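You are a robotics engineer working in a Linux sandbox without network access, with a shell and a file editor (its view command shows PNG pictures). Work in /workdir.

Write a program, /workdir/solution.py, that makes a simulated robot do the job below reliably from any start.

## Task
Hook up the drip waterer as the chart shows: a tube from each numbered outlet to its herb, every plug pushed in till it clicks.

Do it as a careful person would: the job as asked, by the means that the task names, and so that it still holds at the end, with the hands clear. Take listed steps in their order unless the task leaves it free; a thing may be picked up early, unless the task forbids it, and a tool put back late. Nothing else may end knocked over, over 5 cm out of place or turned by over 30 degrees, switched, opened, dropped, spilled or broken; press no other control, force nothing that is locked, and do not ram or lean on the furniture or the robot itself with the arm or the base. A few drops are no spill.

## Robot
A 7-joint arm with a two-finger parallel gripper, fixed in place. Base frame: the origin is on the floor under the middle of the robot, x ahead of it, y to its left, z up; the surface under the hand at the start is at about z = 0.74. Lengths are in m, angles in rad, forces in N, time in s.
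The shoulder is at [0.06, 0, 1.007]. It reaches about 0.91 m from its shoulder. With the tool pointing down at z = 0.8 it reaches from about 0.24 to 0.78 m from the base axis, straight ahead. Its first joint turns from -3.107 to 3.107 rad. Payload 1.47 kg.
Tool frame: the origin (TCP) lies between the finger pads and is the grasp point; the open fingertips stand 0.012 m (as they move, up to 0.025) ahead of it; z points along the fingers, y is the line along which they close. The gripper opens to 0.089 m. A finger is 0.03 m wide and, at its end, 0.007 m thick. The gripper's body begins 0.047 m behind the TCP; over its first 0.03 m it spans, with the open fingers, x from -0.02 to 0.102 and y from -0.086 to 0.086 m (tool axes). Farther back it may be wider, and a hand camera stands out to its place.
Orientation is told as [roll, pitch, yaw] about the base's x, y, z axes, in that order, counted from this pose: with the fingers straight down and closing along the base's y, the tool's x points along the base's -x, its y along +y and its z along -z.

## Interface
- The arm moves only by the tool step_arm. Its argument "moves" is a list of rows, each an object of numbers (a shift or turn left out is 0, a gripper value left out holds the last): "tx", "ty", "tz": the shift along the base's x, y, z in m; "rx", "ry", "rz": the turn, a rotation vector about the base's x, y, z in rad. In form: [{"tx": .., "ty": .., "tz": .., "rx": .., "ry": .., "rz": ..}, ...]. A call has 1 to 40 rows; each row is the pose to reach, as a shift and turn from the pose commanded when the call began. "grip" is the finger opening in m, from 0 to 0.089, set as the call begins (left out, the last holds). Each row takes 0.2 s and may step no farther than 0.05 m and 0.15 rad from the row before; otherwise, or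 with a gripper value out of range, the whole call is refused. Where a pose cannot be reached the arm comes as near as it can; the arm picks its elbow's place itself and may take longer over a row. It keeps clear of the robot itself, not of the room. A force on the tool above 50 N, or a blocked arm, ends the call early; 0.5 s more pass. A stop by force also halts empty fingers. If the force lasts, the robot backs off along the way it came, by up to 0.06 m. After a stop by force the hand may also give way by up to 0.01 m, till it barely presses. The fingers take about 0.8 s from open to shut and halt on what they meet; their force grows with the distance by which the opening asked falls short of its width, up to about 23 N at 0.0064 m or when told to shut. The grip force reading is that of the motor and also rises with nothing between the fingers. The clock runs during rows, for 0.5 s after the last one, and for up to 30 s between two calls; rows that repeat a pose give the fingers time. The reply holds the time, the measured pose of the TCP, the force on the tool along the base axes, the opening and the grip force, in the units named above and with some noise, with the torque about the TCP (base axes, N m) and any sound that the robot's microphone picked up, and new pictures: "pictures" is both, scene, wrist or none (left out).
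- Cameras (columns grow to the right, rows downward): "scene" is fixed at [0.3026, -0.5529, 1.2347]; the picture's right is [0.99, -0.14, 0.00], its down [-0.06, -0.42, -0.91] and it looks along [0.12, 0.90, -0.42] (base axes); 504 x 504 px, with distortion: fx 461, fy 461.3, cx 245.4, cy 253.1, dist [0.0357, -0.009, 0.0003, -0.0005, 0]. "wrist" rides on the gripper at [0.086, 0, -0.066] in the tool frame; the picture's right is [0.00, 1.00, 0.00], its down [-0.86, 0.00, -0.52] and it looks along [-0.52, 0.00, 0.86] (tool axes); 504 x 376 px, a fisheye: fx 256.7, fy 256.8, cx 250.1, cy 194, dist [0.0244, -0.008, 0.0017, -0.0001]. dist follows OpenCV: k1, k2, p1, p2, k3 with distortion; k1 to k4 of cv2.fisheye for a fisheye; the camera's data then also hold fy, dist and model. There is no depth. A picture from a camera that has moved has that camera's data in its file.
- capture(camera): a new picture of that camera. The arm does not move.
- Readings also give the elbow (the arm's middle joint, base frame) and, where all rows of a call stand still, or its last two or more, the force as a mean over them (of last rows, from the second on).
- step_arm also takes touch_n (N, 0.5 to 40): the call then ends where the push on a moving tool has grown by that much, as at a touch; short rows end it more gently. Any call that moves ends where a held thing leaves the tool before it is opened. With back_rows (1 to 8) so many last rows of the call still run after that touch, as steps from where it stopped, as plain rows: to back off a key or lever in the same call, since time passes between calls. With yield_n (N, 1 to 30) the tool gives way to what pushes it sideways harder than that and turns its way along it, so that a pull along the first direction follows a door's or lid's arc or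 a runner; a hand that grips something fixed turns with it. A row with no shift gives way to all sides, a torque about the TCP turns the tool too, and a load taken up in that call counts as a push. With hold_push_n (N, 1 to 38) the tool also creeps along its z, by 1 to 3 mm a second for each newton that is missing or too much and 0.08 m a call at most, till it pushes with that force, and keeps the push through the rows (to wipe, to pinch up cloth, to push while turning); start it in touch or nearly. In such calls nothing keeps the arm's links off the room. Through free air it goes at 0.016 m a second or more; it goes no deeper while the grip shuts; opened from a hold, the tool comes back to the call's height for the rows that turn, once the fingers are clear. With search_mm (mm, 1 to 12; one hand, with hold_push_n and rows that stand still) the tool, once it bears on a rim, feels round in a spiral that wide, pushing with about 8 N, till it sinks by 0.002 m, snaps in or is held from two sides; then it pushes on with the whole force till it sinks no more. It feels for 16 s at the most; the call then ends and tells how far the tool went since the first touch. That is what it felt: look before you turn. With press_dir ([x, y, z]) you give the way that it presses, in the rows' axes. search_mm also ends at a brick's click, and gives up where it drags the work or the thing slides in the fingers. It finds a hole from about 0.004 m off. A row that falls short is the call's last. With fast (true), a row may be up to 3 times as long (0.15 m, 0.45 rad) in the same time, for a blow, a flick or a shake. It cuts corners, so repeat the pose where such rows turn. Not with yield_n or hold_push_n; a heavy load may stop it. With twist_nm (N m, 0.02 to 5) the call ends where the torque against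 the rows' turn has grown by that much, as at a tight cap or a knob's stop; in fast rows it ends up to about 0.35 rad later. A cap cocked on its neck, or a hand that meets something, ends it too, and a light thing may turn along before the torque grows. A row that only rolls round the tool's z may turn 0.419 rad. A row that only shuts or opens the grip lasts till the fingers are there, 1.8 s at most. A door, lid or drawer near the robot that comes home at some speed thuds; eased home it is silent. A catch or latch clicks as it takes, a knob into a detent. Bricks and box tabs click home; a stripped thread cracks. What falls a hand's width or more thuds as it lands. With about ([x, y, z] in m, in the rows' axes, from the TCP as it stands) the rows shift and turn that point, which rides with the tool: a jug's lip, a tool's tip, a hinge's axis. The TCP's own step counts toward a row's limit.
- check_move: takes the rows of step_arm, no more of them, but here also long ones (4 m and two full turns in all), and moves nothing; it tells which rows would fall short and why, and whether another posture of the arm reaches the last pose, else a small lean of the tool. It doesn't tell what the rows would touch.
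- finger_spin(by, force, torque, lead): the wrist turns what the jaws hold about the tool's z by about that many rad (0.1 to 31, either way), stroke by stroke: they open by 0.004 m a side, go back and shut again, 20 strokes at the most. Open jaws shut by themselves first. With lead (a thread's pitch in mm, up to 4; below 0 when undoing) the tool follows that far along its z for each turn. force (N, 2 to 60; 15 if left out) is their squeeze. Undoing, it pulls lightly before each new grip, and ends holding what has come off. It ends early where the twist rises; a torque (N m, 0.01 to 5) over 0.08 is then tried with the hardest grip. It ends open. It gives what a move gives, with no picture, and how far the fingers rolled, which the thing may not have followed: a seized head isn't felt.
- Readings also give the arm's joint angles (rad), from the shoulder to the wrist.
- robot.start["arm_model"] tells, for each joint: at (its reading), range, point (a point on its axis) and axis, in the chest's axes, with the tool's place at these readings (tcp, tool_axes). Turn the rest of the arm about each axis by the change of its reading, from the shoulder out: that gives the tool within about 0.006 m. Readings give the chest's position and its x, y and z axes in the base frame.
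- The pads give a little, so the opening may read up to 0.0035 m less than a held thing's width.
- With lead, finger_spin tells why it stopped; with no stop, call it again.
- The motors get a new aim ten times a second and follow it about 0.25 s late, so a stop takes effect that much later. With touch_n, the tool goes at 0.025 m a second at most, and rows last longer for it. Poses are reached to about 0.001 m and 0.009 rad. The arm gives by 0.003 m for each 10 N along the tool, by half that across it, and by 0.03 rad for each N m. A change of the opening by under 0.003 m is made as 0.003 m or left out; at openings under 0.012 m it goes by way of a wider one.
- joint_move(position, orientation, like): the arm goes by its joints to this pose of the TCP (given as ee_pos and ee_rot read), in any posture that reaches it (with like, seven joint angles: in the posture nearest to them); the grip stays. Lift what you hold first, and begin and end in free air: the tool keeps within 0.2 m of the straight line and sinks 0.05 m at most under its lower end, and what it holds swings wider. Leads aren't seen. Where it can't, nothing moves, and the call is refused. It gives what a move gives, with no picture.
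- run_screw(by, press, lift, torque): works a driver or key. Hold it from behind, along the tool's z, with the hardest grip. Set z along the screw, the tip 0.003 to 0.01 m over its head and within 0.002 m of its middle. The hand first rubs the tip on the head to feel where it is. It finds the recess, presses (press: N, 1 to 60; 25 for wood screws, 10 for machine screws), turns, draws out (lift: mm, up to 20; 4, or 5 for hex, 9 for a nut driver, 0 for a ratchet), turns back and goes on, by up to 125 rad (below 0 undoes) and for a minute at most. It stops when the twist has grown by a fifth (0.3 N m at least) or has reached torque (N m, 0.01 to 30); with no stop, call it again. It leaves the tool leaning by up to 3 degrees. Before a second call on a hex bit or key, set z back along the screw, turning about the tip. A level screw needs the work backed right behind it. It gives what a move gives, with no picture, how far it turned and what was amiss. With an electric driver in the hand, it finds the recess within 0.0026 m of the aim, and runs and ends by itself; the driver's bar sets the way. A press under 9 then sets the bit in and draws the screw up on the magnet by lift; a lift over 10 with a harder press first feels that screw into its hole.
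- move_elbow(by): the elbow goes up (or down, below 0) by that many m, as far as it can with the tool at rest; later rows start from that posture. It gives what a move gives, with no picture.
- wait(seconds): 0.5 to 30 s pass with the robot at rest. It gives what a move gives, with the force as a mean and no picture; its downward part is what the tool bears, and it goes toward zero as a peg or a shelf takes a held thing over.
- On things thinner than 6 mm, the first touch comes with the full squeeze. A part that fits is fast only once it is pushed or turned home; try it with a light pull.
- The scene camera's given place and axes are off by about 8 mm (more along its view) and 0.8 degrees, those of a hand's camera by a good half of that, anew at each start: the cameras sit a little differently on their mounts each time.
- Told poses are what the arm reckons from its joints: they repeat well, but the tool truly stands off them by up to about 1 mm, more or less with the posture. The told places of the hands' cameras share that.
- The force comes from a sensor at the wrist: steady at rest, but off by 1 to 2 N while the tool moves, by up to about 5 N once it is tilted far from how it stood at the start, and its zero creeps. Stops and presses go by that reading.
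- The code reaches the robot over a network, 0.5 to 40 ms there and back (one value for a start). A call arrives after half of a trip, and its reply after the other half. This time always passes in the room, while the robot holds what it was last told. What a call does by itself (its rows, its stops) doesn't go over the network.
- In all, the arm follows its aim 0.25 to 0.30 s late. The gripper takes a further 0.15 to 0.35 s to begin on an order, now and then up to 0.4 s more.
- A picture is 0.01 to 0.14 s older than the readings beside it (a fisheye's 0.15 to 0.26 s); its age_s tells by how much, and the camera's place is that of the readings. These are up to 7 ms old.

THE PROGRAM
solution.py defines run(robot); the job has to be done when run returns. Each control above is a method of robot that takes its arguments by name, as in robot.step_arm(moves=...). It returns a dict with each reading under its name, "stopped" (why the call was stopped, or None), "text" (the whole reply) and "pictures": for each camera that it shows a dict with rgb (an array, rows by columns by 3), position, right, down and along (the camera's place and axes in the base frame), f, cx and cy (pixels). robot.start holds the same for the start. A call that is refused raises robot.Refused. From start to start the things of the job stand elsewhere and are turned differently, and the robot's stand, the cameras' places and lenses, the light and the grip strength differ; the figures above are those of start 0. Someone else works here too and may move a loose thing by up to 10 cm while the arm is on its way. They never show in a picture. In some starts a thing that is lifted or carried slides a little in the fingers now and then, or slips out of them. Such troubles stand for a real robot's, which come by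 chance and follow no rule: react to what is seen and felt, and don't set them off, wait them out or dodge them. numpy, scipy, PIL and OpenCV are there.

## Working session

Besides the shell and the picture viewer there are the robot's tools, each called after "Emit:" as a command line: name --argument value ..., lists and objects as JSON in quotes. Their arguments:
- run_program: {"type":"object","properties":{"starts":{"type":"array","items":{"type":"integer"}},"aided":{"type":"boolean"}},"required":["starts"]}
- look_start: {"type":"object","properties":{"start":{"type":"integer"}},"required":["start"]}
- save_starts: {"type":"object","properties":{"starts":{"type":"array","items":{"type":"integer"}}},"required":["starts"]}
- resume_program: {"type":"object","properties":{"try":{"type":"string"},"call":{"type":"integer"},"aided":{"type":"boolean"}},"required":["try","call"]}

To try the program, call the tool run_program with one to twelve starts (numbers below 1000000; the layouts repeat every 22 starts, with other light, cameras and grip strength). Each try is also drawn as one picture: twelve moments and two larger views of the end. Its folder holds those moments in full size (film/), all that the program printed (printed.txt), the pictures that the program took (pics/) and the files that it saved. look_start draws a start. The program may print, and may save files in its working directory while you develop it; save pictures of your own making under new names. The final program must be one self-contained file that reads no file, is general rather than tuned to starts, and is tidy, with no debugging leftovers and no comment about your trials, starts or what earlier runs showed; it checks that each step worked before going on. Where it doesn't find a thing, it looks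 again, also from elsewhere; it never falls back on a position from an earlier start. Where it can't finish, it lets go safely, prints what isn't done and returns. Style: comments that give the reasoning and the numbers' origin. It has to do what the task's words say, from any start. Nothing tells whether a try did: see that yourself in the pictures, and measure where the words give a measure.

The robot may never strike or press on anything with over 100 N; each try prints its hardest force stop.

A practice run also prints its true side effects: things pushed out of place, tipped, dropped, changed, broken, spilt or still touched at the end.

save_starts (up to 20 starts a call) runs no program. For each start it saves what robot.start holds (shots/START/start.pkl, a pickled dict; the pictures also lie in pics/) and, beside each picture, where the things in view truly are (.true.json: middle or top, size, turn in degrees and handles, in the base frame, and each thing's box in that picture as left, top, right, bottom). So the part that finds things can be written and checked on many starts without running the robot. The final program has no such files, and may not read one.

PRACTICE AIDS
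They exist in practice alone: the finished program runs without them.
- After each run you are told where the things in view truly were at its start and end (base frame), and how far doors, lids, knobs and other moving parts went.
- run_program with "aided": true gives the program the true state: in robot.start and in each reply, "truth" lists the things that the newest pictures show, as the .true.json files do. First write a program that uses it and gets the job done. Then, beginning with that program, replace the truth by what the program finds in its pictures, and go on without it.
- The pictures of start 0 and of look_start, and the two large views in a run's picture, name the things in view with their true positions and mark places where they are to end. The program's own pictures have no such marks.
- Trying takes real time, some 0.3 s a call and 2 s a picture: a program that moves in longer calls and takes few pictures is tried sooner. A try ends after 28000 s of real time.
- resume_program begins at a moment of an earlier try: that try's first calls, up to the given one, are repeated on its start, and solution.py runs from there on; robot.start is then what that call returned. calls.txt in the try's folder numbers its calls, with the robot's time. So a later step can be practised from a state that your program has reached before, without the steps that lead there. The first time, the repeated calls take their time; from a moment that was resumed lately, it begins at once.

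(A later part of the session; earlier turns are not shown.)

```bash
cd /workdir && wc -l src/*.py && cat src/a_base.py src/b_view.py
```

```text
  204 src/a_base.py
  184 src/b_view.py
  203 src/c_plugs.py
  136 src/d_boxes.py
  136 src/e_tubes.py
   63 src/f_chart.py
  203 src/g_grasp.py
  178 src/h_bench.py
  463 src/i_job.py
 1770 total
import functools
import itertools

import cv2
import numpy as np
from scipy import ndimage
from scipy.optimize import least_squares, linear_sum_assignment
from scipy.spatial import cKDTree
from scipy.spatial.transform import Rotation

TABLE = 0.74
SHOULDER = np.array([0.06, 0.0, 1.007])
UP = np.array([0.0, 0.0, 1.0])
DEG = np.pi / 180
CAMERA_IN_TOOL = np.array([0.086, 0.0, -0.066])
WIDE_OPEN = 0.089
FREE_Z = TABLE + 0.23       # of the TCP: the fingertips then pass 0.03 over the herbs

# Sizes of the kit's parts, which are the same wherever they lie.
PLUG_R = 0.0075             # the plug's orange body
BODY = 0.025                # its length
STEM = 0.012                # the black stem that goes into a socket
STEM_R = 0.003
COLLAR = 0.010              # the black collar at the tube's end of the body
TUBE_R = 0.00275
TUBE_LENGTH = 0.554         # from collar to collar
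SOCKET_Z = TABLE + 0.0617   # the axis of every socket
CUBE = 0.020                # a socket is a hole in a black cube of this size


def ahead(heading):
    return np.array([np.cos(heading), np.sin(heading), 0.0])


def left_of(heading):
    return ahead(heading + np.pi / 2)


def wrap(angle):
    return (angle + np.pi) % (2 * np.pi) - np.pi


def bearing(vector):
    return np.arctan2(vector[..., 1], vector[..., 0])


def norm(vectors):
    return np.linalg.norm(vectors, axis=-1)


def at_height(point, z):
    return np.array([point[0], point[1], z])


# ---------------------------------------------------------------- the arm

FINGERS_DOWN = np.diag([1.0, -1.0, -1.0])


def attitude(heading, lean=0.0, roll=0.0):
    """Tool axes with the camera ahead along `heading`, the hand leaning back and rolled to the right."""
    return Rotation.from_euler('ZXY', [heading, roll, -lean]).as_matrix() @ FINGERS_DOWN


def tool_axes(reply):
    return Rotation.from_euler('xyz', reply['ee_rot']).as_matrix() @ np.diag([-1.0, 1.0, -1.0])


class Pose:
    def __init__(self, pos, heading, lean=0.0, roll=0.0):
        self.pos, self.heading, self.lean, self.roll = np.array(pos, float), heading, lean, roll

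    @property
    def axes(self):
        return attitude(self.heading, self.lean, self.roll)

    def shifted(self, shift):
        return Pose(self.pos + shift, self.heading, self.lean, self.roll)

    def at_height(self, z):
        return Pose(at_height(self.pos, z), self.heading, self.lean, self.roll)

    def wrist_turn(self):
        """About the reading of the last joint, which is 0 with the camera facing away from the base."""
        return wrap(bearing(self.pos - SHOULDER) - self.heading)

    def stretch(self):
        """Shoulder to wrist centre, which sits 0.247 behind the TCP and 0.076 to the side (arm model)."""
        z = self.axes[:, 2]
        out = self.pos - 0.247 * z - SHOULDER
        side = out - z * (out @ z)
        return norm(out - 0.076 * side / norm(side))

    def within_reach(self, least=0.16, most=0.63):
        """The pose, moved toward or away from the base until the arm is neither folded up nor stretched out."""
        pose, outward = self, 0.005 * ahead(bearing(self.pos - SHOULDER))
        while pose.stretch() > most and norm((pose.pos - SHOULDER)[:2]) > 0.1:
            pose = pose.shifted(-outward)
        while pose.stretch() < least:
            pose = pose.shifted(outward)
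        return pose


class Arm:
    def __init__(self, robot):
        self.robot, self.reply = robot, robot.start

    @property
    def pos(self):
        return np.array(self.reply['ee_pos'])

    @property
    def axes(self):
        return tool_axes(self.reply)

    @property
    def pose(self):
        heading, roll, pitch = Rotation.from_matrix(self.axes @ FINGERS_DOWN).as_euler('ZXY')
        return Pose(self.pos, heading, -pitch, roll)

    @property
    def force(self):
        return np.array(self.reply.get('mean force') or self.reply['wrist_force'])

    @property
    def opening(self):
        return self.reply['opening']

    def step(self, rows, **options):
        keys = ('tx', 'ty', 'tz', 'rx', 'ry', 'rz')
        self.reply = self.robot.step_arm(moves=[dict(zip(keys, map(float, row))) for row in rows], **options)
        return self.reply

    def shift(self, shift, rows=1, rest=0, **options):
        return self.step([np.asarray(shift) * min(i + 1, rows) / rows for i in range(rows + rest)], **options)

    @property
    def wrist_turn(self):
        joint = self.reply['joint angles'][6]
        return joint + wrap(self.pose.wrist_turn() - joint)

    @staticmethod
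    def yaw_between(start, goal, turn):
        """The change of heading, taken the way round that keeps the last joint off its stops."""
        swing = wrap(bearing(goal.pos - SHOULDER) - bearing(start.pos - SHOULDER))
        yaw = wrap(goal.heading - start.heading)
        return yaw + 2 * np.pi * np.round((turn + swing - yaw - goal.wrist_turn()) / (2 * np.pi))

    def path(self, goals, pace):
        """Poses along straight lines through the goals, `pace` metres or three times as many radians apart."""
        start, turn, poses = self.pose, self.wrist_turn, []
        for goal in goals:
            change = np.array([self.yaw_between(start, goal, turn), goal.lean - start.lean, goal.roll - start.roll])
            count = int(np.ceil(max(1, norm(goal.pos - start.pos) / pace, np.abs(change).sum() / (3 * pace))))
            poses += [Pose(start.pos + (goal.pos - start.pos) * t, *([start.heading, start.lean, start.roll] + change * t))
                      for t in np.arange(1, count + 1) / count]
            start, turn = goal, goal.wrist_turn()
        return poses

    def rows_for(self, poses):
        pos, axes = self.pos, self.axes
        return [np.r_[p.pos - pos, Rotation.from_matrix(p.axes @ axes.T).as_rotvec()] for p in poses]

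    def move(self, *goals, pace=0.045, rest=0, **options):
        """Goes through the goals in straight lines; True if it got to the last one."""
        poses = self.path(goals, pace)
        while poses:
            part, poses = poses[:20], poses[20:]
            if poses:
                self.step(self.rows_for(part), **{k: v for k, v in options.items() if k != 'pictures'})
            else:
                self.step(self.rows_for(part + part[-1:] * rest), **options)
            if self.reply['stopped'] or norm(self.pos - part[-1].pos) > 0.004:
                return False
        return True

    def travel(self, goal, **options):
        """A move in free air, which keeps above the herbs and swings round the base rather than cutting past it."""
        ends = [self.pose, goal]
        if norm((goal.pos - self.pos)[:2]) < 0.1:
            return self.move(goal, **options)
        start, end = (p.at_height(max(p.pos[2], FREE_Z)).within_reach() for p in ends)
        near, far = (at_height(p.pos - SHOULDER, 0.0) for p in (start, end))
        swing, yaw = wrap(bearing(far) - bearing(near)), self.yaw_between(start, end, self.wrist_turn)
        vias = [start] * int(self.pos[2] < FREE_Z - 0.005)
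        for t in np.linspace(0, 1, int(abs(swing) / 0.35) + 2)[1:-1]:
            pos = SHOULDER + ahead(bearing(near) + swing * t) * (norm(near) + (norm(far) - norm(near)) * t)
            vias.append(Pose(at_height(pos, start.pos[2] + (end.pos[2] - start.pos[2]) * t), start.heading + yaw * t,
                             start.lean + (end.lean - start.lean) * t, start.roll + (end.roll - start.roll) * t).within_reach())
        return self.move(*vias, *[end] * int(goal.pos[2] < FREE_Z), goal, **options)

    def wait(self, seconds):
        self.reply = self.robot.wait(seconds=seconds)

    def unwind(self):
        """Moves near the base wind the first and third joints against each other, until one meets its stop."""
        if abs(self.reply['joint angles'][2]) > 0.6:
            # A move by the joints may sink by 0.05 on its way.
            self.move(self.pose.at_height(max(self.pos[2], FREE_Z + 0.05)).within_reach(0.3, 0.58))
            like = [float(bearing(self.pos - SHOULDER)), 0.2, 0.0, 1.8, 0.0, 1.3, float(self.wrist_turn)]
            try:
                self.reply = self.robot.joint_move(position=self.reply['ee_pos'], orientation=self.reply['ee_rot'], like=like)
            except self.robot.Refused:
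                self.reply = self.robot.move_elbow(by=0.2)


# ---------------------------------------------------------------- pictures

class View:
    """A picture of the hand camera. `mount` (turn, shift) corrects the camera's told place."""

    def __init__(self, reply, mount):
        picture = reply['pictures']['wrist']
        self.rgb, self.opening = np.asarray(picture['rgb'], np.float32), reply['opening']
        self.tool_pos, self.tool_axes = np.array(reply['ee_pos']), tool_axes(reply)
        u, _, vt = np.linalg.svd(np.array([picture['right'], picture['down'], picture['along']]).T)
        self.told_axes, self.told_pos = u @ vt, np.array(picture['position'], float)
        self.focal = np.array([picture['f'], picture['fy']])
        self.centre = np.array([picture['cx'], picture['cy']])
        self.dist = np.array(picture['dist'])
        self.n = reply.get('n')  #dbg
        self.remount(mount)
        self.measure_colours()

    def measure_colours(self):
        """Colours are judged against the table's wood in the same picture, which cancels exposure and cast."""
        r, g, b = np.moveaxis(self.rgb, -1, 0)
        woody = (r > 1.03 * g) & (r < 1.45 * g) & (r > 1.25 * b) & (r > 50)
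        self.wood = np.median(self.rgb[woody], axis=0) if woody.sum() > 500 else np.array([140.0, 115.0, 80.0])
        weights = np.array([0.299, 0.587, 0.114])
        self.light = (self.rgb @ weights / (self.wood @ weights)).astype(np.float32)
        # Black plastic may shine, but it stays grey, while the wood keeps its colour in the shade.
        self.warmth = np.clip((r - b) / (self.wood[0] - self.wood[2]), 0, 0.8).astype(np.float32)
        self.tone = (np.minimum(self.light, 0.8) + self.warmth) / 2
        per_metre = self.focal[0] / max(self.pos[2] - TABLE, 0.1)
        soft = cv2.GaussianBlur(self.light, (0, 0), 0.6)
        ground = cv2.morphologyEx(soft, cv2.MORPH_CLOSE, disc(int(0.028 * per_metre)))
        # A tube shows a quarter of the brightness around it, its shadow two thirds.
        self.dark = np.clip((0.66 - self.light / np.maximum(ground, 0.05)) / 0.42, 0, 1)
        # Close up, deep shadows are told from rubber by their colour.
        soft_rgb = cv2.GaussianBlur(self.rgb, (0, 0), 0.8)
        brown = (1 - (soft_rgb[..., 2] + 3) / (soft_rgb[..., 0] + 3)) / (1 - self.wood[2] / self.wood[0])
        self.rubber = (np.clip(2 - 2 * brown, 0, 1) * np.clip(2 * self.dark, 0, 1)).astype(np.float32)
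        red = cv2.GaussianBlur((r / self.wood[0] - g / self.wood[1]).astype(np.float32), (0, 0), 0.6)
        level = cv2.morphologyEx(np.maximum(red, 0), cv2.MORPH_OPEN, disc(int(0.034 * per_metre)))
        self.orange = np.clip((red - level) / 0.35, 0, 1.5)
        self.seen = self.clear_of_hand()
        self.lit = self.seen * np.clip((ground - 0.25) / 0.2, 0.05, 1)

    def clear_of_hand(self):
        """1 where the picture shows the room, 0 on the fingers, the palm and the lens's black corners."""
        rows, columns = np.indices(self.light.shape)
        mask = (np.hypot(columns - self.centre[0], rows - self.centre[1]) < 272) & (rows < 345)
        mask = mask.astype(np.uint8)
        half = self.opening / 2
        for side in (-1, 1):
            corners = [[x, side * y, z] for x in (-0.015, 0.015) for y, z in
                       ((half, 0.02), (half + 0.012, 0.02), (half, -0.02), (0.075, -0.045))]
            hull = cv2.convexHull(self.project_tool(corners).astype(np.int32))
            cv2.fillConvexPoly(mask, hull, 0)
            cv2.polylines(mask, [hull], True, 0, 16)
        mask[:2], mask[:, :2], mask[:, -2:] = 0, 0, 0
        return mask.astype(np.float32)

    def remount(self, mount):
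        self.axes = self.told_axes @ Rotation.from_rotvec(mount[:3]).as_matrix()
        self.pos = self.told_pos + self.told_axes @ mount[3:]

    def spread(self, angle):
        k, a2 = self.dist, angle * angle
        return 1 + a2 * (k[0] + a2 * (k[1] + a2 * (k[2] + a2 * k[3])))

    def project(self, points):
        q = (points - self.pos) @ self.axes
        off = np.hypot(q[..., 0], q[..., 1]) + 1e-12
        angle = np.arctan2(off, q[..., 2])
        return q[..., :2] * (angle * self.spread(np.minimum(angle, 1.5)) / off)[..., None] * self.focal + self.centre

    def project_tool(self, points):
        return self.project(self.tool_pos + np.asarray(points) @ self.tool_axes.T)

    def ray(self, pixels):
        m = (np.asarray(pixels, float) - self.centre) / self.focal
        off = norm(m) + 1e-12
        angle = off
        for _ in range(6):
            angle = off / self.spread(angle)
        return np.concatenate([m * (np.sin(angle) / off)[..., None], np.cos(angle)[..., None]], -1) @ self.axes.T

    def on_level(self, pixels, z):
        ray = self.ray(pixels)
        return self.pos + ray * ((z - self.pos[2]) / np.minimum(ray[..., 2], -1e-3))[..., None]

    def sample(self, image, points):
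        """Values of an image of this view at points of the room; 0 outside the picture."""
        pixels = self.project(points).astype(np.float32)
        flat = pixels.reshape(-1, 2)
        padded = np.zeros((-(-len(flat) // 1024) * 1024, 2), np.float32)
        padded[:len(flat)] = flat
        values = cv2.remap(image, padded.reshape(-1, 1024, 2), None, cv2.INTER_LINEAR)
        return values.reshape(len(padded), *image.shape[2:])[:len(flat)].reshape(pixels.shape[:-1] + image.shape[2:])


class Frame:
    """A level frame: u ahead along `heading`, v to its left, z as in the base frame."""

    def __init__(self, origin, heading):
        self.origin, self.heading = at_height(origin, 0.0), heading
        self.axes = np.array([ahead(heading), left_of(heading), UP])

    def to_base(self, local):
        return self.origin + np.asarray(local, float) @ self.axes

    def to_local(self, points):
        return (np.asarray(points) - self.origin) @ self.axes.T

    def grid(self, us, vs, z):
        u, v = np.meshgrid(us, vs, indexing='ij')
        return self.to_base(np.stack([u, v, np.full_like(u, z)], -1))


def disc(width):
    return cv2.getStructuringElement(cv2.MORPH_ELLIPSE, (width | 1, width | 1))


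class Survey:
    """Several views laid over one another at any height: things at that height coincide, others smear out."""
    STEP = 0.0015
    CORNER = np.array([-0.48, -0.80])
    SHAPE = (490, 1000)
    PITCH = 1 / 280     # of the straightened pictures, in metres aside per metre down

    def __init__(self, views, frame):
        self.views, self.frame, self.layers = views, frame, []
        for view in views:
            rays = frame.grid(np.arange(-400, 400) * self.PITCH, np.arange(-520, 520) * self.PITCH, -1.0) - frame.origin
            pixels = view.project(view.pos + rays).astype(np.float32)
            readable = view.lit * (1 - 0.9 * np.minimum(view.orange, 1))
            features = dict(orange=(view.orange, view.seen), warmth=(view.warmth, view.seen),
                            dark=(view.dark, readable), no_tube=((1 - view.dark) ** 2, readable))
            self.layers.append({name: cv2.remap(np.dstack([value * weight, weight]), pixels, None, cv2.INTER_LINEAR)
                                for name, (value, weight) in features.items()})

    def level(self, name, z):
        """Mean of a feature over the views that see it, and the number of those views."""
        total = np.zeros(self.SHAPE + (2,), np.float32)
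        for view, layers in zip(self.views, self.layers):
            u, v, height = self.frame.to_local(view.pos)
            scale = 1 / ((height - z) * self.PITCH)
            warp = np.array([[self.STEP * scale, 0, (self.CORNER[1] - v) * scale + 520],
                             [0, self.STEP * scale, (self.CORNER[0] - u) * scale + 400]])
            total += cv2.warpAffine(layers[name], warp, self.SHAPE[::-1], flags=cv2.INTER_LINEAR | cv2.WARP_INVERSE_MAP)
        return total[..., 0] / np.maximum(total[..., 1], 1e-3), total[..., 1]

    def on_table(self):
        """The largest stretch of wood; the floor beyond its edge is grey."""
        warmth, count = self.level('warmth', TABLE)
        wood = cv2.morphologyEx(((warmth > 0.4) & (count > 0.5)).astype(np.uint8), cv2.MORPH_CLOSE, disc(21))
        labels, _ = ndimage.label(cv2.morphologyEx(wood, cv2.MORPH_OPEN, disc(21)))
        return ndimage.binary_fill_holes(labels == 1 + np.argmax(np.bincount(labels.ravel(), minlength=2)[1:]))

    def point(self, cell, z):
        uv = self.CORNER + np.asarray(cell) * self.STEP
        return self.frame.to_base(np.concatenate([uv, np.full(uv.shape[:-1] + (1,), z)], -1))

    def cell(self, points):
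        return (self.frame.to_local(points)[..., :2] - self.CORNER) / self.STEP


def tube_bundle(view):
    """Frame at the middle of the tubes that one picture shows, facing across them and away from the robot."""
    step = 0.0025
    span = np.arange(-0.6, 0.6, step)
    points = Frame(view.pos, 0.0).grid(span, span, TABLE + TUBE_R)
    rgb = view.sample(view.rgb, points)
    # Closing wipes out whatever is thin and dark; a tube is such a line with yellow-brown wood all round.
    ground = cv2.morphologyEx(rgb, cv2.MORPH_CLOSE, disc(9))
    wood = (ground[..., 0] > 1.3 * ground[..., 2]) & (ground[..., 0] > ground[..., 1]) & (ground[..., 0] > 70)
    line = (rgb[..., 0] < 0.55 * ground[..., 0]) & ndimage.binary_erosion(wood, iterations=2)
    labels, _ = ndimage.label(line, np.ones((3, 3)))
    line &= np.bincount(labels.ravel())[labels] > 100
    if line.sum() < 400:
        return None
    soft = cv2.GaussianBlur(line.astype(np.float32), (0, 0), 1.5)
    gx, gy = np.gradient(soft)
    heading = 0.5 * np.arctan2(2 * (gx * gy).sum(), (gx * gx - gy * gy).sum())
    middle = np.median(points[line], axis=0)
    return Frame(middle, heading if ahead(heading) @ (middle - SHOULDER) > 0 else wrap(heading + np.pi))
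```

```bash
cd /workdir && cat src/c_plugs.py src/d_boxes.py
```

```text
# ---------------------------------------------------------------- plugs

class Plug:
    """Centre of the orange body and the way its stem points."""

    def __init__(self, centre, heading, pitch=0.0):
        self.centre, self.heading, self.pitch = np.array(centre, float), heading, pitch
        self.socket = None      # the socket it sits in
        self.mate = None        # the plug at the other end of its tube
        self.tube = None        # points of that tube, from this end on
        self.regret = {}        # by how much the tubes fit worse if another plug is taken as the mate
        self.troubles = 0       # failed tries at taking it where it lies now
        self.hidden = False     # not seen itself, only reckoned from where its tube runs
        self.handled = False    # the hand has moved it or its tube since it was seen
        self.way_known = False  # an earlier look already told its stem from its collar

    @property
    def axis(self):
        return ahead(self.heading) * np.cos(self.pitch) + UP * np.sin(self.pitch)

    @property
    def shoulder(self):
        return self.centre + self.axis * BODY / 2

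    @property
    def rear(self):
        return self.centre - self.axis * (BODY / 2 + COLLAR)

    def reversed(self):
        return Plug(self.centre, wrap(self.heading + np.pi), -self.pitch)


def rod_cover(rays, eye, plug, first, last, radius, blur):
    """How much of each pixel a rod along the plug's axis covers; it runs from `first` to `last` on that axis."""
    axis, to_eye = plug.axis, eye - plug.centre
    cos = rays @ axis
    sin = np.sqrt(np.maximum(1 - cos * cos, 1e-3))
    beside = np.cross(axis, rays) @ to_eye / sin
    along = (to_eye @ axis - cos * (rays @ to_eye)) / (sin * sin)
    end_face = np.sqrt(np.maximum(radius ** 2 - beside ** 2, 1e-8)) * np.abs(cos) / sin
    inside = ((last - first) / 2 + end_face - np.abs(along - (first + last) / 2)) * sin
    return (1 + np.tanh((radius - np.abs(beside)) / blur)) * (1 + np.tanh(inside / blur)) / 4


def patch_around(view, point, radius):
    """Rows and columns of the clear pixels within `radius` of a point, as seen from the camera."""
    size = radius * view.focal[0] / norm(point - view.pos)
    column, row = view.project(point)
    span = np.arange(-int(size) - 1, int(size) + 2)
    rows, columns = (a.ravel() for a in np.meshgrid(span + int(row), span + int(column)))
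    near = ((np.hypot(columns - column, rows - row) < size) & (rows >= 0) & (columns >= 0)
            & (rows < view.seen.shape[0]) & (columns < view.seen.shape[1]))
    rows, columns = rows[near], columns[near]
    clear = view.seen[rows, columns] > 0.5
    return rows[clear], columns[clear], clear.sum() / (np.pi * size * size)


def fit_plug(views, guess, others=()):
    """Fits the plug's outline to the pictures; also returns how much of that outline is orange."""
    patches = []
    for view in views:
        rows, columns, share = patch_around(view, guess.centre, 0.028)
        if share > 0.7 and norm(guess.centre - view.pos) < 0.62:
            rays = view.ray(np.c_[columns, rows])
            blur = 1.1 * norm(guess.centre - view.pos) / view.focal[0]
            free = np.ones(len(rays))
            for other in others:
                if norm(other.centre - guess.centre) < 0.05:
                    free *= 1 - rod_cover(rays, view.pos, other, -BODY / 2 - blur, BODY / 2 + blur, PLUG_R + blur, blur)
            orange = view.orange[rows, columns]
            full = max(np.percentile(orange, 92), 0.5)
            patches.append((view.pos, rays, blur, free, np.minimum(orange / full, 1), view.dark[rows, columns]))
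    if not patches:
        return guess, 0.0

    def plug_at(x):
        return Plug(guess.centre + x[:3], wrap(guess.heading + x[3]), guess.pitch + x[4])

    def outlines(x):
        plug = plug_at(x)
        for eye, rays, blur, free, orange, dark in patches:
            body = rod_cover(rays, eye, plug, -half, half, PLUG_R + 0.0004, blur)
            near = 1 if (eye - guess.centre) @ guess.axis > 0 else -1
            ends = [rod_cover(rays, eye, plug, *sorted([s * half, s * (half + COLLAR)]), STEM_R, blur) for s in (near, -near)]
            yield body * (1 - ends[0]), np.maximum(ends[0], ends[1]) * (1 - body), free, orange, dark

    def misfit(x):
        parts = [np.r_[(body - orange) * free, 0.7 * ends * (1 - dark) * free]
                 for body, ends, free, orange, dark in outlines(x)]
        # Where the pictures don't say otherwise, a plug keeps its height and lies level.
        return np.concatenate(parts + [[x[2] * 60, (guess.pitch + x[4]) * 6]])

    half = BODY / 2 + 0.0008    # the orange bleeds into its surroundings by about a pixel
    scale = np.array([0.003] * 3 + [0.15] * 2)
    x = (least_squares(lambda y: misfit((y - 1) * scale), np.ones(5), diff_step=0.01, max_nfev=12, ftol=2e-3).x - 1) * scale
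    shares = [(body * orange * free).sum() / max((body * free).sum(), 1) for body, _, free, orange, _ in outlines(x)]
    return plug_at(x), float(np.median(shares))


def find_plugs(survey, barred=lambda point: False, known=(), most=10):
    """Loose plugs on and near the table: orange bars with a dark piece at each end."""
    views, span = survey.views, np.arange(-17, 18) * survey.STEP
    i, j = np.meshgrid(span, span, indexing='ij')
    turns, body_kernels, end_kernels = np.arange(12) * np.pi / 12, [], []
    for turn in turns:
        along, beside = np.abs(i * np.cos(turn) + j * np.sin(turn)), np.abs(j * np.cos(turn) - i * np.sin(turn))
        body = (along < 0.012) & (beside < 0.006)
        flank = (along < 0.012) & (beside > 0.010) & (beside < 0.016)
        ends = (along > 0.015) & (along < 0.023) & (beside < 0.003)
        body_kernels.append((body / body.sum() - 0.5 * flank / flank.sum() - 0.5 * ends / ends.sum()).ravel())
        end_kernels.append(0.3 * (ends / ends.sum()).ravel())
    candidates = []
    for lift in (0, -0.022, 0.022, 0.047, 0.075, 0.105):
        z = TABLE + PLUG_R + lift
        (orange, count), (dark, _) = survey.level('orange', z), survey.level('dark', z)
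        orange = np.minimum(orange, 1)
        spots = np.argwhere(((cv2.blur(orange, (7, 7)) > 0.4) & (count > 1.2))[17:-17, 17:-17])
        windows = [np.lib.stride_tricks.sliding_window_view(m, i.shape)[tuple(spots.T)].reshape(len(spots), i.size)
                   for m in (orange, dark)]
        scores = windows[0] @ np.array(body_kernels).T + windows[1] @ np.array(end_kernels).T
        best = np.zeros(orange.shape)
        best[tuple(spots.T)] = scores.max(1)
        for k in np.nonzero((scores.max(1) > 0.35) & (best == ndimage.maximum_filter(best, 7))[tuple(spots.T)])[0]:
            guess = Plug(survey.point(spots[k] + 17, z), survey.frame.heading + turns[scores[k].argmax()])
            candidates.append((scores[k].max() + 0.1 * (lift == 0), guess))
    plugs = []
    for _, guess in sorted(candidates, key=lambda c: -c[0])[:80]:
        taken = list(known) + plugs
        if len(plugs) < most and not barred(guess.centre) and unexplained_orange(views, guess, taken) > 0.35:
            plug, share = fit_plug(views, guess, taken)
            if share > 0.55 and not barred(plug.centre) and all(norm(plug.centre - p.centre) > 0.011 for p in taken):
                plugs.append(plug)
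    return plugs


def unexplained_orange(views, guess, plugs):
    """Orange along a guessed plug that the plugs already found don't account for."""
    points = guess.centre + np.linspace(-0.01, 0.01, 5)[:, None] * guess.axis
    shares = []
    for view in views:
        if view.sample(view.seen, points).min() > 0.5:
            rays = (points - view.pos) / norm(points - view.pos)[:, None]
            orange = np.minimum(view.sample(view.orange, points), 1)
            for plug in plugs:
                orange = orange * (1 - rod_cover(rays, view.pos, plug, -0.015, 0.015, 0.0095, 0.001))
            shares.append(orange.mean())
    return np.median(shares) if shares else 0.0


def fingertip_corners(view, side):
    half = view.opening / 2
    return view.project_tool([[x, side * y, 0.012] for x in (-0.015, 0.015) for y in (half, half + 0.007)])


def fingertip_extents(views):
    """How far the open fingers reach in the picture: up, inward and between. They alone are dark in every view."""
    bright = cv2.resize(np.percentile([v.light for v in views], 85, axis=0), None, fx=4, fy=4,
                        interpolation=cv2.INTER_CUBIC)
    extents = []
    for side in (-1, 1):
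        corners = fingertip_corners(views[0], side)
        (left, top), (right, bottom) = ((corners.min(0) - 25) * 4).astype(int), ((corners.max(0) + 12) * 4).astype(int)
        window = bright[top:bottom, left:right]
        labels, _ = ndimage.label(window < (np.percentile(window, 5) + np.percentile(window, 70)) / 2)
        rows, columns = np.nonzero(labels == 1 + np.argmax(np.bincount(labels.ravel())[1:]))
        pixels = (np.c_[columns + left, rows + top] + 0.5) / 4 - 0.5
        ways = np.array([[0.0, -1.0], [-side, 0.0], [-side * 0.94, -0.34]])
        extents.append((side, ways, (pixels @ ways.T).max(0)))
    return extents


def calibrate(views, plugs, mount):
    """The camera's true place on the hand: the one at which all views agree about where the plugs are."""
    lone = [p for p in plugs if all(q is p or norm(q.centre - p.centre) > 0.035 for q in plugs)]
    centres = np.array([p.centre for p in lone])
    sightings = []
    for view in views:
        for k, centre in enumerate(centres):
            rows, columns, share = patch_around(view, centre, 0.026)
            way = centre - view.pos
            if share > 0.9 and -way[2] > 0.62 * norm(way):
                orange = view.orange[rows, columns]
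                weight = np.clip(orange / max(np.percentile(orange, 92), 0.5) - 0.25, 0, 0.5)
                if weight.sum() > 0.05 * len(rows):
                    sightings.append((view, k, np.c_[columns, rows].T @ weight / weight.sum()))
    extents = fingertip_extents(views)

    def misfit(x):
        points = x[6:].reshape(-1, 3)
        for view in views:
            view.remount(x[:6])
        errors = [(view.project(points[k]) - pixel) / 0.4 for view, k, pixel in sightings]
        errors += [((fingertip_corners(views[0], side) @ ways.T).max(0) - extent) / 0.5
                   for side, ways, extent in extents]
        # The mount is told to about 0.5 degrees and 5 mm; most plugs lie flat on the table.
        return np.concatenate(errors + [x[:3] / (0.5 * DEG), x[3:6] / 0.005, (points[:, 2] - TABLE - PLUG_R) / 0.0005])

    x = least_squares(misfit, np.r_[mount, centres.ravel()], loss='soft_l1', x_scale=0.001, max_nfev=30).x
    for view in views:
        view.remount(x[:6])
    return x[:6]


# ---------------------------------------------------------------- the waterer and the herb boxes

class Socket:
    def __init__(self, box, offset, name):
        self.box, self.offset, self.name = box, offset, name
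        self.plugged = False    # a plug is seen in it
        self.clicked = False    # and was heard to click home

    @property
    def mouth(self):
        return self.box.frame.to_base([0, self.offset, SOCKET_Z])

    @property
    def heading(self):
        return self.box.frame.heading

    def seated_plug(self):
        plug = Plug(self.mouth - ahead(self.heading) * BODY / 2, self.heading)
        plug.socket = self
        return plug


class Box:
    """A row of sockets on a body. The frame lies in the middle of the mouths and faces into them."""

    def __init__(self, name, count, spacing, width, depth, front, height):
        self.name, self.width, self.depth, self.top = name, width, depth, TABLE + height
        self.front_depth, self.front_top = front[0], TABLE + front[1]       # the low part before the tank or plants
        # From left to right, which is how the waterer's outlets are numbered.
        self.sockets = [Socket(self, ((count - 1) / 2 - k) * spacing, f'outlet {k + 1}') for k in range(count)]
        self.offsets = np.array([socket.offset for socket in self.sockets])
        self.frame = None

    def blocks(self):
        """Lowest and highest corner of the blocks that make up the box, in its own frame."""
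        half, floor = self.width / 2, SOCKET_Z - CUBE / 2
        return ([([CUBE, -half, TABLE], [self.depth, half, self.front_top]),
                 ([self.front_depth, -half, TABLE], [self.depth, half, self.top])]
                + [([-0.045 * s.plugged, s.offset - CUBE / 2, floor], [CUBE, s.offset + CUBE / 2, floor + CUBE])
                   for s in self.sockets])

    def distance(self, points, from_above=False):
        """To the box and the plugs in it; `from_above` counts the room under an overhang as taken."""
        local, gaps = self.frame.to_local(points), []
        for low, high in self.blocks():
            low = at_height(low, TABLE - 1) if from_above else low
            gaps.append(norm(np.maximum(np.maximum(low - local, local - high), 0)))
        return np.min(gaps, axis=0)


def make_boxes():
    return [Box('waterer', 5, 0.04, 0.21, 0.184, (0.05, 0.090), 0.140),
            Box('long herb box', 3, 0.11, 0.34, 0.154, (0.07, 0.102), 0.165),
            Box('short herb box', 2, 0.12, 0.245, 0.154, (0.07, 0.102), 0.165)]


def cube_contrast(views, frame, offsets, shifts):
    """Brightness step across the outline of the black socket cubes, for each shift (u, v, turn) of the frame."""
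    along = np.array([-0.006, -0.003, 0.0, 0.003, 0.006])
    total, count = np.zeros(len(shifts)), 0
    cos, sin = np.cos(shifts[:, 2:]), np.sin(shifts[:, 2:])
    for view in views:
        eye = frame.to_local(view.pos)
        gap = max(0.0007, 1.3 * (eye[2] - SOCKET_Z) / view.focal[0])
        pairs = []
        for v, normal in itertools.product(offsets, np.array([[-1.0, 0, 0], [0, 1, 0], [0, -1, 0]])):
            edge = np.array([CUBE / 2, v, SOCKET_Z]) + normal * CUBE / 2
            if norm((eye - edge)[:2]) < 1.1 * (eye[2] - SOCKET_Z):
                # A face that is turned toward the camera ends at its lower edge.
                edge = edge + UP * CUBE / 2 * (-1 if (eye - edge) @ normal > 0 else 1)
                points = edge + along[:, None] * np.cross(normal, UP)
                pairs += list(np.stack([points - normal * gap, points + normal * gap], 1))
        if pairs:
            u, v, z = np.reshape(pairs, (-1, 3)).T
            points = frame.to_base(np.stack([u * cos - v * sin + shifts[:, :1], u * sin + v * cos + shifts[:, 1:2],
                                             z + 0 * cos], -1))
            light, seen = np.moveaxis(view.sample(np.dstack([view.tone, view.seen]), points), -1, 0)
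            clear = seen.reshape(len(shifts), -1, 2).mean((0, 2)) > 0.9
            total += (light[:, 1::2] - light[:, ::2]) @ clear
            count += clear.sum()
    return total / max(count, 1)


def settle_frame(views, frame, offsets, reach, turn):
    """Shifts and turns a box's frame until its cubes' outline fits; returns it with the contrast found."""
    for _ in range(3):
        steps = np.linspace(-1, 1, 9)
        shifts = np.array(list(itertools.product(steps * reach, steps * reach, steps * turn if turn else [0.0])))
        contrast = cube_contrast(views, frame, offsets, shifts)
        best = np.argmax(contrast - 1e-3 * norm(shifts / [reach, reach, turn or 1]))
        frame = Frame(frame.to_base([*shifts[best, :2], 0]), frame.heading + shifts[best, 2])
        reach, turn = reach / 3, turn / 3
    return frame, contrast[best]


def find_boxes(views, frame, boxes):
    """Places each box by its row of black cubes, within 40 degrees of `frame`; False if one isn't to be seen."""
    step, turns = 0.002, np.arange(-40, 41, 2) * DEG
    us, vs = np.arange(-200, 201) * step, np.arange(-380, 381) * step
    points = frame.grid(us, vs, SOCKET_Z + CUBE / 2)
    # At the height of the cubes' tops, only what stands that high is dark in every view.
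    seen = np.array([view.sample(view.seen, points) > 0.9 for view in views])
    light = np.array([view.sample(cv2.GaussianBlur(view.tone, (0, 0), 0.5), points) for view in views])
    light = np.where(seen.any(0), np.minimum((light * seen).max(0), 0.8), 0.4).astype(np.float32)
    cubes = []
    for turn in turns:
        turned = cv2.warpAffine(light, cv2.getRotationMatrix2D((380, 200), turn / DEG, 1), light.shape[::-1],
                                flags=cv2.INTER_LINEAR | cv2.WARP_INVERSE_MAP, borderValue=0.4)
        inside, flank, front = (cv2.blur(turned, size) for size in ((7, 7), (3, 5), (7, 3)))
        around = np.min([np.roll(flank, (-1, 8), (0, 1)), np.roll(flank, (-1, -8), (0, 1)), np.roll(front, 8, 0)], axis=0)
        cubes.append(ndimage.maximum_filter(np.clip(around - inside - np.maximum(inside - 0.3, 0), -0.1, 0.4), 2))
    cubes, found = np.array(cubes), []
    for box in boxes:
        row = np.array([np.roll(cubes, -int(round(offset / step)), 2) for offset in box.offsets])
        score = row.mean(0) + row.min(0)
        best = np.argwhere(score > max(0.12, 0.3 * score.max()))
        tried = []
        for k, i, j in best[np.argsort(-score[tuple(best.T)])]:
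            guess = Frame(Frame(frame.origin, frame.heading + turns[k]).to_base([us[i] - CUBE / 2, vs[j], 0]),
                          frame.heading + turns[k])
            centres = guess.to_base([[CUBE / 2, v, SOCKET_Z] for v in box.offsets])
            if (all(other.distance(centres).min() > 0.012 for other in found)
                    and all(norm(guess.origin - f.origin) > 0.015 for f, _ in tried)):
                settled, contrast = settle_frame(views, guess, box.offsets, 0.006, 4 * DEG)
                tried.append((settled, contrast + score[k, i, j]))
            if len(tried) == 3:
                break
        settled, quality = max(tried, key=lambda t: t[1], default=(None, 0))
        box.quality = [round(float(t[1]), 2) for t in tried]  #dbg
        if quality < 0.4:
            return False
        box.frame = settled
        found.append(box)
    return True
```

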